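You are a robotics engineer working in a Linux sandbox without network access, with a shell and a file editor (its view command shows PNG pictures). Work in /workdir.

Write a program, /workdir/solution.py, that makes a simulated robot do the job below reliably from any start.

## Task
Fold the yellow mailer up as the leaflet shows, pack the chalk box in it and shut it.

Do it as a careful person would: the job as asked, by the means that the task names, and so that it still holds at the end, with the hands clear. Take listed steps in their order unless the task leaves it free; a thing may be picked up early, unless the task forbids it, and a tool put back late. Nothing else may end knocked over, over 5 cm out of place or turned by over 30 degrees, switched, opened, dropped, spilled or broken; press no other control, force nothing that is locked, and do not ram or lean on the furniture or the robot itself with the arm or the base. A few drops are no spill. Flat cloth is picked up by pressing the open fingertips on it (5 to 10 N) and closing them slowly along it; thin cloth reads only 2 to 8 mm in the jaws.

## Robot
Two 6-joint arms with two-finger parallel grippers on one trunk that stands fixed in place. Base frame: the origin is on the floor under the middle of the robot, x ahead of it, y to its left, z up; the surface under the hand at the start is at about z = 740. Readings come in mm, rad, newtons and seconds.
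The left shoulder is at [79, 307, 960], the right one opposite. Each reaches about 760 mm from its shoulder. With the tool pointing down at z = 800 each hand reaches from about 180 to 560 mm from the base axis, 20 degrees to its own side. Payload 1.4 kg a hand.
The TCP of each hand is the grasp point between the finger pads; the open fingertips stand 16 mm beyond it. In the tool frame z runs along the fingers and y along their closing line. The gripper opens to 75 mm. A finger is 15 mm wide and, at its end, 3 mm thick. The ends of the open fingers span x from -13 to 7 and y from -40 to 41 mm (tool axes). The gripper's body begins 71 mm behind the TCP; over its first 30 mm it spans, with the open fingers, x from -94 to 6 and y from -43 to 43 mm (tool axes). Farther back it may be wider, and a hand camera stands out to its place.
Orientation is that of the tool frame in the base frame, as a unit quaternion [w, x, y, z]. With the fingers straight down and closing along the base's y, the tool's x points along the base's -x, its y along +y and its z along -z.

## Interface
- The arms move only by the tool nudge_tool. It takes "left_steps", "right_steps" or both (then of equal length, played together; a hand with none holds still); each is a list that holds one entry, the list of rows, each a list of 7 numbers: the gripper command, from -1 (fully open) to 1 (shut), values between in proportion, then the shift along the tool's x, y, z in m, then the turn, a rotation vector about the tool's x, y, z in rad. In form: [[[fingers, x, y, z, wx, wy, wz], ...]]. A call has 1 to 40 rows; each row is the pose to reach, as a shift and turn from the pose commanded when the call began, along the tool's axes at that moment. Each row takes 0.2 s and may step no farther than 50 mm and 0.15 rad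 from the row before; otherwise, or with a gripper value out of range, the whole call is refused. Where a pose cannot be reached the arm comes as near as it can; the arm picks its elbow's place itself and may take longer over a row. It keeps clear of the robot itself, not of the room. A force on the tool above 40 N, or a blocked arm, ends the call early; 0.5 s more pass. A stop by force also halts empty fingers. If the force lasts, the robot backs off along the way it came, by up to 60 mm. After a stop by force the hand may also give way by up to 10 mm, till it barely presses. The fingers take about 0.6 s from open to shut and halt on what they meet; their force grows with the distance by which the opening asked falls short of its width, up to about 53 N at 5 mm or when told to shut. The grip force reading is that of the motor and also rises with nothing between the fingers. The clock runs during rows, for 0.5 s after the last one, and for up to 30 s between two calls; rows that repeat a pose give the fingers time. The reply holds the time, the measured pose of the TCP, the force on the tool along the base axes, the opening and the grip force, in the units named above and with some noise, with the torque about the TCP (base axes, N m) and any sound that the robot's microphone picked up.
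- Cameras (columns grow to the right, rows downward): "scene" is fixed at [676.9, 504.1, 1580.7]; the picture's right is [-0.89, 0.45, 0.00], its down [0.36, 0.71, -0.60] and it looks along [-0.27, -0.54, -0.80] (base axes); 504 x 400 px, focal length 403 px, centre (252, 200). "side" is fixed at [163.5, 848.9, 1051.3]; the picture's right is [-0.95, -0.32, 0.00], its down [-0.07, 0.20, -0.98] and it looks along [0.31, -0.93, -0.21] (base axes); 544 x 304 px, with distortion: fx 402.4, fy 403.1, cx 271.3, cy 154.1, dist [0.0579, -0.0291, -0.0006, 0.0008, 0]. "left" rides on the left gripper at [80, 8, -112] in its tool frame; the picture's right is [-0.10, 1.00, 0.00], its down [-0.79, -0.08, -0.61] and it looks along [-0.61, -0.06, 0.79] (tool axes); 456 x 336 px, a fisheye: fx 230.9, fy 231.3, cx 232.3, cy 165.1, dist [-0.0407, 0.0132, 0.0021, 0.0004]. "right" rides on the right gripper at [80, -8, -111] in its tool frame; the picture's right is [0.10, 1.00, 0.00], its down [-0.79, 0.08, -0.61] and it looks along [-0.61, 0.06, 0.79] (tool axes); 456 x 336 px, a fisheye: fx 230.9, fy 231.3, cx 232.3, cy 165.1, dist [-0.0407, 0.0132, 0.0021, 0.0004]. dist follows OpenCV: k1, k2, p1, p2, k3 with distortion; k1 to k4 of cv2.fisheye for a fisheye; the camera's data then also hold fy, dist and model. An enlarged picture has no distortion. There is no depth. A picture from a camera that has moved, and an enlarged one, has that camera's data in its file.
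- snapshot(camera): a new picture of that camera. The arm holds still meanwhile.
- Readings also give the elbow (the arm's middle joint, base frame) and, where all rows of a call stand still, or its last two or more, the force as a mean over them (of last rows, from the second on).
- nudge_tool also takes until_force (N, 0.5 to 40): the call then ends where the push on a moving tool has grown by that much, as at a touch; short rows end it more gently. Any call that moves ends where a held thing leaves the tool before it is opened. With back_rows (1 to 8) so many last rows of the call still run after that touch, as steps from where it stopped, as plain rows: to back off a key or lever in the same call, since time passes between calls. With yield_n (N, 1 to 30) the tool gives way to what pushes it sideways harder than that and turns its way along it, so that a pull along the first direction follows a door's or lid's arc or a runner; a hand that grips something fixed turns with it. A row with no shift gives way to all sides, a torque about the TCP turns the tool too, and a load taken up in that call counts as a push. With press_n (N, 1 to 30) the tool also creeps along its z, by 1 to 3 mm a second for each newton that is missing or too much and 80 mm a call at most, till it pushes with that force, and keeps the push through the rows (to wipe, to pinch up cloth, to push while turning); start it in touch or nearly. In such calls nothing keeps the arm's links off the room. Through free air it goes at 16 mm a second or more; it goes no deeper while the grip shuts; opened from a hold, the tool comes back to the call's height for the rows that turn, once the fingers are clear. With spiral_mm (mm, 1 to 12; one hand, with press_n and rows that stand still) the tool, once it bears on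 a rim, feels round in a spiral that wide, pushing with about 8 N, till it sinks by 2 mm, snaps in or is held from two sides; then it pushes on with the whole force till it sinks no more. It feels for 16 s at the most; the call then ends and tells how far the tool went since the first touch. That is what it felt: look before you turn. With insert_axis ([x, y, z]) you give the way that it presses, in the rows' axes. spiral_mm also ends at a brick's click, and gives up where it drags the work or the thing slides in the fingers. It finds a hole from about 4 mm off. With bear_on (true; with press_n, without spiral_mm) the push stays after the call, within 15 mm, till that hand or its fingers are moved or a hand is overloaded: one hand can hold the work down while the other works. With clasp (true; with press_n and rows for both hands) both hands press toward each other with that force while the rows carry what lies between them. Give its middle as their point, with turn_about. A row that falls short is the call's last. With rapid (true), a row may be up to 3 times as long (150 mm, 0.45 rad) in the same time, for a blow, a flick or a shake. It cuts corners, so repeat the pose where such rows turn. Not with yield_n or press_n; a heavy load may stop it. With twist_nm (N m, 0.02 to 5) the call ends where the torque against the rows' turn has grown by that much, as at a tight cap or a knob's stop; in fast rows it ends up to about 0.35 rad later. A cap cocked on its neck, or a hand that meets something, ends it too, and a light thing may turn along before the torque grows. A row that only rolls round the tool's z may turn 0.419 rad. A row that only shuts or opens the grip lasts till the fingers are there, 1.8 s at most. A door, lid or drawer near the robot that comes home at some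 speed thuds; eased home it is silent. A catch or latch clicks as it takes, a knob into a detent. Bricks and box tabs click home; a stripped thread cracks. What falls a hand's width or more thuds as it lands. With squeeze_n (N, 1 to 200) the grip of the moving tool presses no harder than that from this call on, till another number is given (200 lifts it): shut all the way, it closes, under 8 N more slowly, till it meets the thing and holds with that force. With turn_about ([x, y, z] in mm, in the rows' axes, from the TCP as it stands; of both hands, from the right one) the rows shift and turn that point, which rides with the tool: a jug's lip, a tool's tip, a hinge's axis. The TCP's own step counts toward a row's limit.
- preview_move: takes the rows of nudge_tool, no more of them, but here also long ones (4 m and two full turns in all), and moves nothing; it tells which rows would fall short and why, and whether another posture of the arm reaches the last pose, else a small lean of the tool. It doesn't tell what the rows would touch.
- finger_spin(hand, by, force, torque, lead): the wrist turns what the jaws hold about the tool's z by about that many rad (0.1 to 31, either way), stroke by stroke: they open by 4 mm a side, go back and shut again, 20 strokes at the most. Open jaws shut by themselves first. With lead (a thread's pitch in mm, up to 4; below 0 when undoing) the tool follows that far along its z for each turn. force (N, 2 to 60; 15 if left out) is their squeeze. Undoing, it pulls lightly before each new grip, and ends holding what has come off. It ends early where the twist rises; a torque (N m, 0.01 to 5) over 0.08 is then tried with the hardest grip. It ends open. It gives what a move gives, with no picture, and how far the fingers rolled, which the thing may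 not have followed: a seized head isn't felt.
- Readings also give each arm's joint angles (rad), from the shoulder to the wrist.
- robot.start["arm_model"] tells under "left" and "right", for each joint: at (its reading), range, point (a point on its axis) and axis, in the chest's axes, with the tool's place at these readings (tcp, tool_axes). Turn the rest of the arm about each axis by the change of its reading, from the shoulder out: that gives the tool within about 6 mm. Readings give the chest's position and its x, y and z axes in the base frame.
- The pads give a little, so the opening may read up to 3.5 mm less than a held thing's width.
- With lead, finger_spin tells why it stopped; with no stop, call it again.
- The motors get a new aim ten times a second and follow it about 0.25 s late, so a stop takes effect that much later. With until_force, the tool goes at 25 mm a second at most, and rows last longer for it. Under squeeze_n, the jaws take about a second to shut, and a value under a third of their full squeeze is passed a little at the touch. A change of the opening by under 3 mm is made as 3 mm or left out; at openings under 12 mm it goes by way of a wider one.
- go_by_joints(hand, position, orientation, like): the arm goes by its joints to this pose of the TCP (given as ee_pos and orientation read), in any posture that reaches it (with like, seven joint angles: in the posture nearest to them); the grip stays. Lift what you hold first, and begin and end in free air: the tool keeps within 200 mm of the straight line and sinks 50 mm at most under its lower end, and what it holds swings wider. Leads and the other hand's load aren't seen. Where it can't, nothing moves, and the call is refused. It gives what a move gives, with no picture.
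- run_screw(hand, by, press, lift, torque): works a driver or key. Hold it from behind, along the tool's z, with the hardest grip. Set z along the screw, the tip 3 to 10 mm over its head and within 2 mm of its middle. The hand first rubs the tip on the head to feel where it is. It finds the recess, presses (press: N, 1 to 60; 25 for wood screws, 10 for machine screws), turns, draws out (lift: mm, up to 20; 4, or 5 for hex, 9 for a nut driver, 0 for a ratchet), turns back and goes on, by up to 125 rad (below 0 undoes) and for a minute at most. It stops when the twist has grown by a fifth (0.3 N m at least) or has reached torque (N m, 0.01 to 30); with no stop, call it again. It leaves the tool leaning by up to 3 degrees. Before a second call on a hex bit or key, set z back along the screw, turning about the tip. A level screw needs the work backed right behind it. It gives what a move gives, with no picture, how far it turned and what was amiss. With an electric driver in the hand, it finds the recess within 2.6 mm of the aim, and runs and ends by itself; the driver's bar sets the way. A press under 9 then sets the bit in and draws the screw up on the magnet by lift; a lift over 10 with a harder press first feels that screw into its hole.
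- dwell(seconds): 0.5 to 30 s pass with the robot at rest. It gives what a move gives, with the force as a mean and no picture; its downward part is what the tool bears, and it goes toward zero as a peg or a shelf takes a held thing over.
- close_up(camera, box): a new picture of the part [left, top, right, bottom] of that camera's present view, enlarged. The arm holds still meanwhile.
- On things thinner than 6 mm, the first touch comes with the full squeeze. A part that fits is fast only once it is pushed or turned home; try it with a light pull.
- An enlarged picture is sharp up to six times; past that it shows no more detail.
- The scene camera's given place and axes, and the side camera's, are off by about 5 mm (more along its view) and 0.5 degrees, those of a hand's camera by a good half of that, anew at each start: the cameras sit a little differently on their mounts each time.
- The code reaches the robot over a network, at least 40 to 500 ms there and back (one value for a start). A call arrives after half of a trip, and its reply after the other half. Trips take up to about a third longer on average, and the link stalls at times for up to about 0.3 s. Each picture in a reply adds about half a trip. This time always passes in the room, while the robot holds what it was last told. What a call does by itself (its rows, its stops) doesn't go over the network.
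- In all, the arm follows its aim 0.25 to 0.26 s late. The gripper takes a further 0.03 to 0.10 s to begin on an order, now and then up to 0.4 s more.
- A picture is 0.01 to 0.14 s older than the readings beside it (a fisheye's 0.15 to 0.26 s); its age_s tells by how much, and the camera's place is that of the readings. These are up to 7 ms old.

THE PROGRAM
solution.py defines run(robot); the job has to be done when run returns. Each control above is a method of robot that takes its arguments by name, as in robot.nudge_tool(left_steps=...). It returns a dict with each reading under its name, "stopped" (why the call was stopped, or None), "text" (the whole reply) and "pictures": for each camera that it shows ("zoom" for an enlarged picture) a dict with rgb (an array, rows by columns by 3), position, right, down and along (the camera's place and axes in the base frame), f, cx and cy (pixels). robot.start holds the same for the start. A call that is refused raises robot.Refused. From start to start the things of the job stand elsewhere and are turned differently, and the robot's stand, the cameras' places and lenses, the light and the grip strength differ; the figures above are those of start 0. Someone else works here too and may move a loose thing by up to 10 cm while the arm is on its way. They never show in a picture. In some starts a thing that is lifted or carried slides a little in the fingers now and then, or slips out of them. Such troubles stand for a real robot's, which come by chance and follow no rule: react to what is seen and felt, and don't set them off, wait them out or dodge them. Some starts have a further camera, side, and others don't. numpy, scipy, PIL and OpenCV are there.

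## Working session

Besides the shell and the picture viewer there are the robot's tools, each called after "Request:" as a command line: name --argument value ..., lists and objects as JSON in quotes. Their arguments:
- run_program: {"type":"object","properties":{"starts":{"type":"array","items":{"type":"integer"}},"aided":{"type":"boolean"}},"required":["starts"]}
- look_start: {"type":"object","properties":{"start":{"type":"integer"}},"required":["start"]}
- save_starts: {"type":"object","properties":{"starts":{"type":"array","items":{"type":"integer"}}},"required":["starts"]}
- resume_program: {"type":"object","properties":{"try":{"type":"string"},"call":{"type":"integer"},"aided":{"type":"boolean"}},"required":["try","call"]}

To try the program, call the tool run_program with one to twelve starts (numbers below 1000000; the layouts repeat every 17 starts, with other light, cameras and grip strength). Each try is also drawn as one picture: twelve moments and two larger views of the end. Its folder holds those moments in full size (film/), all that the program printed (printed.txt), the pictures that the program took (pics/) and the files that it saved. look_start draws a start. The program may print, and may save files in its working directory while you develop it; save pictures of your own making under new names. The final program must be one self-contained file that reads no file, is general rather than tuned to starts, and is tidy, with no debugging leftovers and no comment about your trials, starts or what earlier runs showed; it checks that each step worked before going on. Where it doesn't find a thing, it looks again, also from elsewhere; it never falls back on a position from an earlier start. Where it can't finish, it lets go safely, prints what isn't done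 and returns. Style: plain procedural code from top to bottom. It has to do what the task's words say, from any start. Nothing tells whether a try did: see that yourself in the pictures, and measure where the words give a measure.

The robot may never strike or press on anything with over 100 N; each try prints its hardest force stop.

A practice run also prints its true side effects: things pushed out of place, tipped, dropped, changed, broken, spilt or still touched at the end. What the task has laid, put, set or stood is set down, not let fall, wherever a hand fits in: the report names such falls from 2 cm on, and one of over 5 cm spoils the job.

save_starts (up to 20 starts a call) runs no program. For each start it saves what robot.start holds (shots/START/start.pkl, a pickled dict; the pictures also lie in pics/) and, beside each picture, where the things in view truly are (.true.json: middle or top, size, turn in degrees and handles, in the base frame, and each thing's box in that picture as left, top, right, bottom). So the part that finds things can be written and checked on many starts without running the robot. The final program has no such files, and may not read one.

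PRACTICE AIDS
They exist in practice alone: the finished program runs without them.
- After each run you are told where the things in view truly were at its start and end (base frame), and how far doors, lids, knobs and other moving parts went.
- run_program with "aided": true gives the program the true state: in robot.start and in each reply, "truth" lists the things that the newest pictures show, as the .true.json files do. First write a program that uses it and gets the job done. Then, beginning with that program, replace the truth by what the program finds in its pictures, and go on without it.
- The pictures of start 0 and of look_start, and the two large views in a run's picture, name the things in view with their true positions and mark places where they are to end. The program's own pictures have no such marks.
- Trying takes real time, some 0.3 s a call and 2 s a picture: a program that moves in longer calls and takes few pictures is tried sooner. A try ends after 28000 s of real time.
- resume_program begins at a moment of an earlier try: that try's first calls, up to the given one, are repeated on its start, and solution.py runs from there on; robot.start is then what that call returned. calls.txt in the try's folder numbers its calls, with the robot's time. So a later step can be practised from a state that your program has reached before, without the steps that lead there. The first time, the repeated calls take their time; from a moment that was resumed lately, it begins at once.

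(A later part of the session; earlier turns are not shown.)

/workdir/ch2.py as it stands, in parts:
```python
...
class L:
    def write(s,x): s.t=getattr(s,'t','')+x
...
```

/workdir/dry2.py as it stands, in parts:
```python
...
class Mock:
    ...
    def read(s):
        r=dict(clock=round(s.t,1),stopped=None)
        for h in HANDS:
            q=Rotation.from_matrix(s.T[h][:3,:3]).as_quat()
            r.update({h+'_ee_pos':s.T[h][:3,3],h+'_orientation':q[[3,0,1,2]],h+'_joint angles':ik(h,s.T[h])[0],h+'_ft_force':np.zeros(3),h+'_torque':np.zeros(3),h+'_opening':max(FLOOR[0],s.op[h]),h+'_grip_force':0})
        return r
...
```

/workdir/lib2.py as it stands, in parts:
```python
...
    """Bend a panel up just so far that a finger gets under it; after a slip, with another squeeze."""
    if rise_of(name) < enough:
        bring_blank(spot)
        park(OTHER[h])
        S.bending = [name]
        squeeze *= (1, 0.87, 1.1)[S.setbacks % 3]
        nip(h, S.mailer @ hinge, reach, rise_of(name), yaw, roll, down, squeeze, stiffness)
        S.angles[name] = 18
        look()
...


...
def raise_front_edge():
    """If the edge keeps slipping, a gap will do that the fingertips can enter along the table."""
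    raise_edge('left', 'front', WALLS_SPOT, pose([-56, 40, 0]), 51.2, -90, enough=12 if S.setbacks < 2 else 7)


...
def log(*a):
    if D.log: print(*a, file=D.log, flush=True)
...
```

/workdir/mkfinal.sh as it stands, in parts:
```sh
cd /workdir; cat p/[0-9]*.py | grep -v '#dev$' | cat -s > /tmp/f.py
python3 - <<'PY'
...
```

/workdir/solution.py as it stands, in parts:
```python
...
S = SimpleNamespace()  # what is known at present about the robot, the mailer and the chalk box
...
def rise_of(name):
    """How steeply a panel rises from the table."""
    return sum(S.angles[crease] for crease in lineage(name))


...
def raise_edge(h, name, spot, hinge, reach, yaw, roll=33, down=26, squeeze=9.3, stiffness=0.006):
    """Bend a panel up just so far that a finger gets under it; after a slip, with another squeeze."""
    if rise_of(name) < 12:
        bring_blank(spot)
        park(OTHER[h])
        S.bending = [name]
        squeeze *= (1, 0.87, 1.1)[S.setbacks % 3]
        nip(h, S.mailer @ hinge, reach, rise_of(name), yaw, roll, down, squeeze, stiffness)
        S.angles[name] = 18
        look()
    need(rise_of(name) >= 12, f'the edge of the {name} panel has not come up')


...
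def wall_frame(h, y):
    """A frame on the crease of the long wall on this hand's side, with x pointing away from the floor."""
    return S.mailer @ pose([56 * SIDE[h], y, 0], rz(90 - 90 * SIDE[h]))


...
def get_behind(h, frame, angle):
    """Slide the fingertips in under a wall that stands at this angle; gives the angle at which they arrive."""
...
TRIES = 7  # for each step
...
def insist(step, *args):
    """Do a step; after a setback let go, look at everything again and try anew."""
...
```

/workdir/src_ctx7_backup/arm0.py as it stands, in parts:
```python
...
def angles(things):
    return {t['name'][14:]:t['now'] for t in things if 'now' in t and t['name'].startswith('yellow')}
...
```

```bash
cd /workdir; cp sol_075.py solution.py; for d in runs/077_*; do echo "#### $d"; cat $d/printed.txt; sed -n '/== raise_front_edge/,$p' $d/log.txt | cut -c1-150 | awk '/trace/{n++; if(n>9) next} {print}' | head -50; done
```

```text
#### runs/077_start408
stopped at fold_back_wall
== raise_front_edge call 83 t 220 real 544
   mailer now [350.4  28.2] 46
238 look4 q0.96 M[354 29] 46 err[0.2 0.6] 0.1 
   mailer now [355.7  41.9] 80
255 look5 q0.95 M[359 43] 80 err[0.8 0.4] 0.2 
272 look6 q0.95 M[359 40] 85 err[0.6 0.3] 0.1 
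296 nip shut | L[-20 -3 1] F[-1 -1 26] op66.1
297 nip roll | L[-18 -3 8] F[-5 0 26] op65.7 | front=15
299 nip roll | L[-16 -3 12] F[-4 -1 27] op64.6 | front=25
311 look7 q0.97 M[359 43] 85 err[0.9 0.5] 0.1 | front=10
== <lambda> call 129 t 311 real 745
== fold_front_wall call 129 t 311 real 745
326 hold | L[8 40 4] F[1 2 28]
330 look8 q0.94 M[360 44] 85 err[1.7 0.4] -0.0 
336 trace | R[-121 -34 7] F[0 1 1]
337 trace | R[-120 -33 0] F[-2 1 5]
338 trace | R[-118 -34 0] F[-4 2 6]
339 trace | R[-111 -36 2] F[-10 4 11]
340 trace | R[-104 -42 0] F[-1 -1 1]
341 trace | R[-93 -38 1] F[-6 0 0] | front=18
342 trace | R[-84 -37 19] F[0 2 -2] | front=40
343 trace | R[-84 -35 24] F[0 -3 -6] | front=45
344 trace | R[-78 -32 37] F[0 -2 -4] | front=62
370 front held | L[7 40 3] F[2 1 27] | R[-20 -37 13] F[0 0 7] | front=159 lfe=-66 rfe=-66
385 look9 q0.90 M[359 43] 85 err[1.1 0.3] 0.1 
== fold_back_wall call 173 t 385 real 931
#### runs/077_start414
Trying again: the edge of the front panel has not come up
stopped at fold_back_wall
== raise_front_edge call 128 t 290 real 702
310 look6 q0.97 M[348 47] 43 err[0.4 0.4] 0.0 
   mailer now [352.8  45.6] 75
326 look7 q0.95 M[359 43] 75 err[0.9 0.4] 0.3 
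368 look8 q0.95 M[360 40] 82 err[0.9 0.6] 0.0 
384 look9 q0.96 M[361 40] 85 err[0.9 0.4] 0.2 
406 nip shut | L[-19 0 2] F[-1 0 26] op68.9
408 nip roll | L[-17 1 14] F[-6 -2 26] op65.5 | front=27
410 nip roll | L[-5 2 15] F[-6 -3 26] op41.6 | front=10
418 look10 q0.95 M[361 43] 84 err[1. 0.3] -0.1 
418 SETBACK the edge of the front panel has not come up | L[150 80 159] F[0 -2 0] | R[-17 66 161] F[0 0 0]
424 look11 q0.93 M[361 43] 85 err[1.2 0.2] -0.1 
448 nip shut | L[-19 -3 2] F[-1 -1 26] op67.1
450 nip roll | L[-16 -2 14] F[-6 -1 27] op62.7 | front=38
452 nip roll | L[-14 2 18] F[-6 0 26] op55.9 | front=52
   mailer now [357.  57.] 84
464 look12 q0.95 M[363 56] 84 err[0.9 0.2] 0.1 | front=23
== <lambda> call 207 t 464 real 1104
== fold_front_wall call 207 t 464 real 1104
479 hold | L[8 43 4] F[-1 -1 26]
482 look13 q0.94 M[363 55] 84 err[0.2 0.2] 0.2 
488 trace | R[-119 -34 8] F[0 0 1]
489 trace | R[-106 -36 6] F[-1 -3 -3]
490 trace | R[-95 -35 8] F[-2 -1 2]
491 trace | R[-93 -35 12] F[0 -1 -1] | front=26
492 trace | R[-86 -35 27] F[0 0 -2] | front=44
493 trace | R[-81 -34 35] F[-1 0 -4] | front=55
494 trace | R[-70 -33 41] F[-3 3 0] | front=70
495 trace | R[-60 -35 44] F[-3 1 -1] | front=83
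496 trace | R[-53 -37 43] F[-2 0 -1] | front=92
518 front held | L[9 43 4] F[1 0 26] | R[-23 -37 17] F[-3 1 8] | front=151 lfe=-31 rfe=-31
532 look14 q0.94 M[363 55] 84 err[0.4 0.4] 0.2 
== fold_back_wall call 248 t 532 real 1285
#### runs/077_start418
stopped at fold_back_wall
== raise_front_edge call 77 t 217 real 533
   mailer now [351.5  43.6] 44
234 look4 q0.96 M[340 49] 45 err[-0.3 1. ] 0.0 
   mailer now [374.4  34.2] 80
253 look5 q0.94 M[363 40] 80 err[0.3 0.6] 0.0 
269 look6 q0.93 M[363 41] 86 err[0.1 0.5] 0.1 
293 nip shut | L[-18 0 -2] F[-3 -3 25] op67.5
294 nip roll | L[-17 0 6] F[-7 -1 26] op66.6 | front=17
296 nip roll | L[-15 2 12] F[-7 -1 27] op65.4 | front=27
308 look7 q0.95 M[363 46] 86 err[-0.1 1. ] -0.1 | front=12
== <lambda> call 123 t 308 real 747
== fold_front_wall call 123 t 308 real 747
324 hold | L[10 44 0] F[-3 -1 22]
328 look8 q0.94 M[362 47] 86 err[1.2 1.9] -0.2 
335 trace | R[-119 -37 9] F[0 0 1]
336 trace | R[-106 -36 6] F[-1 -1 1]
337 trace | R[-100 -35 4] F[-4 2 1] | front=15
338 trace | R[-93 -36 14] F[-3 -2 -3] | front=29
339 trace | R[-86 -36 25] F[-2 -3 -3] | front=44
340 trace | R[-77 -34 34] F[-2 2 -2] | front=60
341 trace | R[-69 -33 44] F[-2 0 -2] | front=75
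342 trace | R[-60 -33 47] F[-2 0 -2] | front=86
343 trace | R[-52 -35 44] F[-2 0 -1] | front=96
366 front held | L[9 43 0] F[-1 -1 23] | R[-29 -31 15] F[-5 1 8] | front=148 lfe=-26 rfe=-26
381 look9 q0.93 M[363 47] 86 err[-0.3 1.2] -0.1 
== fold_back_wall call 164 t 381 real 943
#### runs/077_start419
stopped at fold_back_wall
== raise_front_edge call 74 t 235 real 579
   mailer now [334.8  41. ] 36
256 look4 q0.94 M[339 41] 37 err[-0.3 0.6] 0.1 
   mailer now [344.5  41.9] 59
276 look5 q0.96 M[349 42] 60 err[-0.2 0.6] 0.1 
297 look6 q0.96 M[353 41] 77 err[-0.1 1.3] 0.1 
326 look7 q0.96 M[355 40] 83 err[0. 1.] 0.1 
355 nip shut | L[-19 -1 0] F[-1 0 26] op67.0
357 nip roll | L[-17 -1 8] F[-6 0 26] op66.1 | front=19
359 nip roll | L[-16 0 13] F[-6 0 26] op63.2 | front=30
373 look8 q0.96 M[356 44] 83 err[-0.2 0.8] -0.1 | front=14
== <lambda> call 130 t 373 real 900
== fold_front_wall call 130 t 373 real 900
396 look9 q0.96 M[358 41] 85 err[0.4 1. ] 0.1 
412 hold | L[10 43 2] F[-1 -1 25]
416 look10 q0.93 M[358 41] 85 err[0.4 1.4] 0.1 
425 trace | R[-118 -34 8] F[0 0 1]
426 trace | R[-106 -36 7] F[0 1 0]
427 trace | R[-97 -35 6] F[-1 -2 2]
429 trace | R[-93 -36 14] F[-2 -3 -4] | front=26
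431 trace | R[-86 -36 26] F[-1 -2 -4] | front=40
432 trace | R[-79 -35 36] F[-1 0 -2] | front=55
433 trace | R[-71 -35 40] F[-1 -4 -6] | front=69
435 trace | R[-61 -32 44] F[-5 3 0] | front=80
436 trace | R[-52 -34 44] F[-3 2 0] | front=93
462 front held | L[10 42 2] F[0 -1 24] | R[-24 -36 16] F[-3 1 9] | front=150 lfe=-28 rfe=-28
480 look11 q0.91 M[357 41] 85 err[-0.2 1.8] 0.0 front:93/90 lfe:-9/-14
== fold_back_wall call 179 t 480 real 1163
#### runs/077_start420
stopped at fold_back_wall
== raise_front_edge call 120 t 324 real 778
   mailer now [330.2  46. ] 43
346 look6 q0.97 M[337 47] 43 err[-0.3 0.9] 0.2 ri:25/22
   mailer now [359.2  38. ] 80
368 look7 q0.96 M[366 39] 80 err[0.1 0.4] 0.3 
389 look8 q0.96 M[365 42] 85 err[0.1 0.1] 0.0 
414 nip shut | L[-18 0 0] F[-1 -1 26] op65.9
417 nip roll | L[-17 2 12] F[-4 0 27] op64.3 | front=27
418 nip roll | L[-13 3 18] F[-7 -1 25] op61.7 | front=44
431 look9 q0.97 M[366 47] 85 err[0.2 0.4] 0.2 | front=22
== <lambda> call 165 t 431 real 1022
== fold_front_wall call 165 t 431 real 1022
448 hold | L[9 42 3] F[-1 -1 24]
451 look10 q0.94 M[365 47] 85 err[-0.3 0.5] 0.2 
458 trace | R[-119 -35 8] F[0 0 0]
460 trace | R[-106 -35 7] F[-1 2 2]
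461 trace | R[-95 -35 8] F[0 2 2]
462 trace | R[-93 -37 13] F[0 -1 -2] | front=27
463 trace | R[-86 -36 24] F[-1 -1 -3] | front=41
465 trace | R[-80 -35 36] F[-1 -1 -5] | front=58
466 trace | R[-70 -34 43] F[-1 0 -4] | front=71
468 trace | R[-60 -34 46] F[-2 0 -2] | front=83
469 trace | R[-52 -35 44] F[-2 0 0] | front=93
493 front held | L[10 42 3] F[0 0 24] | R[-22 -36 17] F[-1 -1 7] | front=151 lfe=-32 rfe=-32
510 look11 q0.95 M[365 47] 85 err[0.2 0.3] 0.1 
== fold_back_wall call 205 t 510 real 1243
#### runs/077_start423
stopped at fold_back_wall
== raise_front_edge call 87 t 229 real 581
   mailer now [327.6  41. ] 42
246 look5 q0.97 M[339 40] 43 err[-0.2 0.8] 0.1 
   mailer now [354.9  35.6] 82
264 look6 q0.96 M[366 34] 82 err[-0.1 0.8] 0.0 
279 look7 q0.96 M[365 40] 87 err[0.1 0.9] 0.1 
302 nip shut | L[-18 -1 0] F[-1 1 26] op67.6
304 nip roll | L[-17 -1 8] F[-4 -2 26] op66.5 | front=18
305 nip roll | L[-12 4 10] F[-4 2 27] op65.4 | front=30
317 look8 q0.96 M[366 40] 87 err[-0.1 0.6] -0.0 | front=13
== <lambda> call 133 t 317 real 790
== fold_front_wall call 133 t 317 real 790
332 hold | L[9 42 2] F[1 0 25]
336 look9 q0.93 M[365 41] 87 err[0.8 0.8] 0.0 
342 trace | R[-119 -34 6] F[0 2 0]
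342 trace | R[-107 -35 7] F[-1 0 1]
344 trace | R[-98 -37 6] F[-1 -2 0] | front=15
345 trace | R[-93 -36 16] F[-3 -2 0] | front=28
346 trace | R[-85 -37 27] F[-2 -3 -3] | front=44
347 trace | R[-78 -36 34] F[-1 0 -5] | front=56
348 trace | R[-69 -34 41] F[-1 -1 -2] | front=70
348 trace | R[-61 -34 43] F[-3 -1 -3] | front=81
350 trace | R[-52 -32 44] F[-4 3 0] | front=92
372 front held | L[8 41 2] F[1 0 24] | R[-22 -37 17] F[-3 1 9] | front=150 lfe=-30 rfe=-30
386 look10 q0.93 M[366 40] 87 err[-0.1 0.5] 0.1 
== fold_back_wall call 174 t 386 real 971
```

```bash
cd /workdir; python - <<'E'
import glob
def sub(a,b):
    hit=[f for f in glob.glob('p/[0-9]*.py') if a in open(f).read()]
    assert len(hit)==1,(a,hit)
    s=open(hit[0]).read(); assert s.count(a)==1,a
    open(hit[0],'w').write(s.replace(a,b))
sub("    if rise_of(name) < enough:\n","    if rise_of(name) < 12:\n")
sub('''"""If the edge keeps slipping, a gap will do that the fingertips can enter along the table."""''',
    '''"""As a last resort, a gap will do that the fingertips can enter by sliding along the table."""''')
sub("enough=12 if S.setbacks < 2 else 7)","enough=12 if S.setbacks < TRIES - 1 else 7)")
E
sh mkfinal.sh; diff sol_075.py solution.py; cp solution.py sol_078.py
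python - <<'E'
import numpy as np, types, importlib.util
def load(f):
    sp=importlib.util.spec_from_file_location('m',f); m=importlib.util.module_from_spec(sp); sp.loader.exec_module(m); return m
def stub(m,log):
    m.S.robot=types.SimpleNamespace(Refused=KeyError); m.S.mailer=m.WALLS_SPOT; m.S.angles=dict(m.FLAT)
    for n in('bring_blank','park','let_go','travel','move'): setattr(m,n,lambda *a,**k:None)
    m.nip=lambda *a:log.append('nip'); m.trace=lambda st:np.array([s['right'][0] for s in st]); m.print=lambda *a:None
for rest in (18,9.5,3):
    for f in('sol_075.py','solution.py'):
        m=load(f);log=[];stub(m,log); m.look=lambda *a:m.S.angles.update(front=rest)
        try: m.insist(m.raise_front_edge); r='goes on'
        except m.Setback as e: r='gives up'
        print(rest,f,len(log),'nips',r)
a,b=load('sol_075.py'),load('solution.py');stub(a,[]);stub(b,[])
for ang in (9.5,12,20,45,85):
    x,y=(m.get_behind('right',m.wall_frame('right',-35),ang) for m in(a,b))
    print(ang,x[0]==y[0] and x[1].shape==y[1].shape and np.allclose(x[1],y[1]),len(y[1]))
import glob
from PIL import Image, ImageDraw
W=Image.new('RGB',(4*400,2*295))
for i,s in enumerate((409,411,414,416)):
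    for j,c in enumerate(('left','right')):
        im=Image.open(sorted(glob.glob(f'runs/076_start{s}/pics/*_{c}.png'))[-1]).convert('RGB').resize((400,295))
        ImageDraw.Draw(im).text((4,4),f'{s} {c}',fill='red'); W.paste(im,(i*400,j*295))
W.save('end3.png')
E
```

```text
undefined set()
unused set()
1867 lines; long: []
[]
1272c1272
< def raise_edge(h, name, spot, hinge, reach, yaw, roll=33, down=26, squeeze=9.3, stiffness=0.006):
---
> def raise_edge(h, name, spot, hinge, reach, yaw, roll=33, down=26, squeeze=9.3, stiffness=0.006, enough=12):
1282c1282
<     need(rise_of(name) >= 12, f'the edge of the {name} panel has not come up')
---
>     need(rise_of(name) >= enough, f'the edge of the {name} panel has not come up')
1291c1291,1292
<     raise_edge('left', 'front', WALLS_SPOT, pose([-56, 40, 0]), 51.2, -90)
---
>     """As a last resort, a gap will do that the fingertips can enter by sliding along the table."""
>     raise_edge('left', 'front', WALLS_SPOT, pose([-56, 40, 0]), 51.2, -90, enough=12 if S.setbacks < TRIES - 1 else 7)
1349c1350
<     angle = min(angle, 80) - 14
---
>     low, angle = angle < 12, min(angle, 80) - 14
1353a1355,1357
>     stages = [{h: (T, 0 * UP)} for T in path[1:]]
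>     if low:  # the fingertips brush the table
>         stages[1:2] = [{h: (outside(h, frame, [x, 0, 1], 55), -3 * UP)} for x in (61, 57, 51, 45)]
1356c1360
<     return max(angle, 15), trace([{h: (T, 0 * UP)} for T in path[1:]])
---
>     return max(angle, 15), trace(stages)
18 sol_075.py 1 nips goes on
18 solution.py 1 nips goes on
9.5 sol_075.py 7 nips gives up
9.5 solution.py 7 nips goes on
3 sol_075.py 7 nips gives up
3 solution.py 7 nips gives up
9.5 False 6
12 True 3
20 True 3
45 True 2
85 True 2
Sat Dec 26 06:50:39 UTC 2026
```

View /workdir/end3.png

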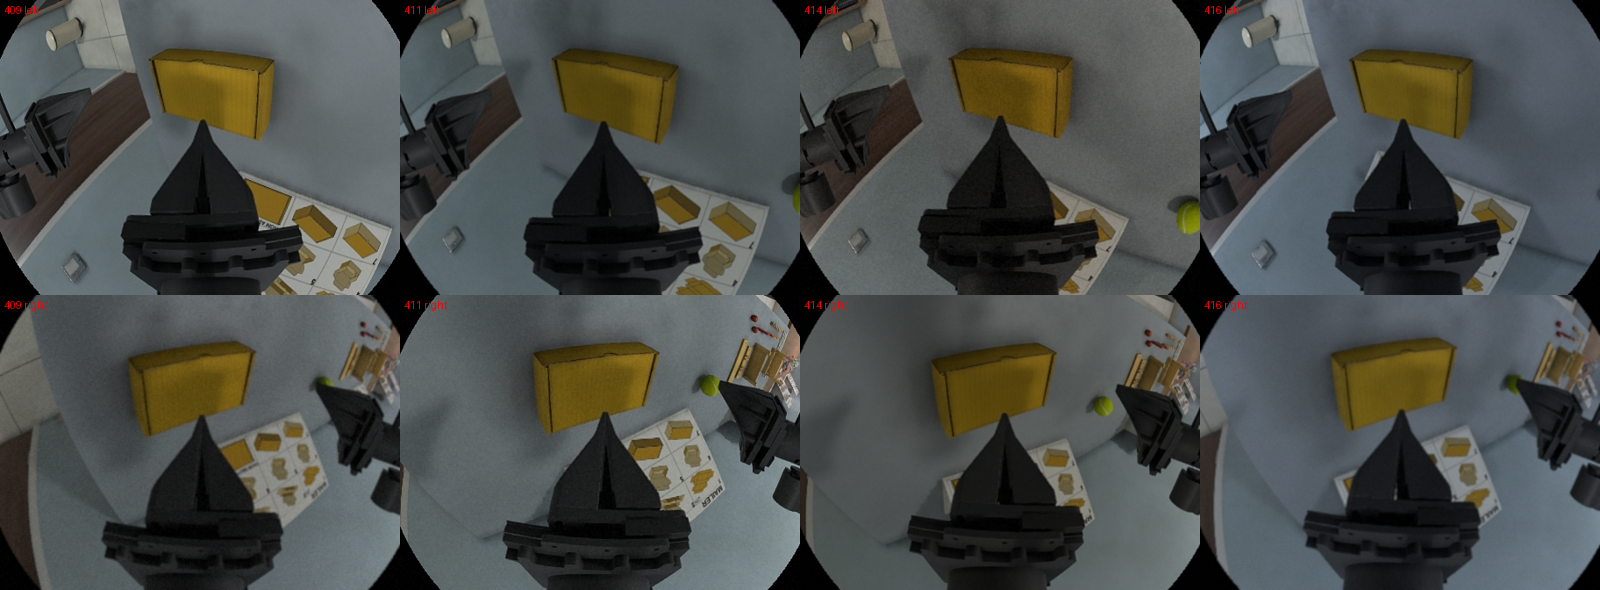

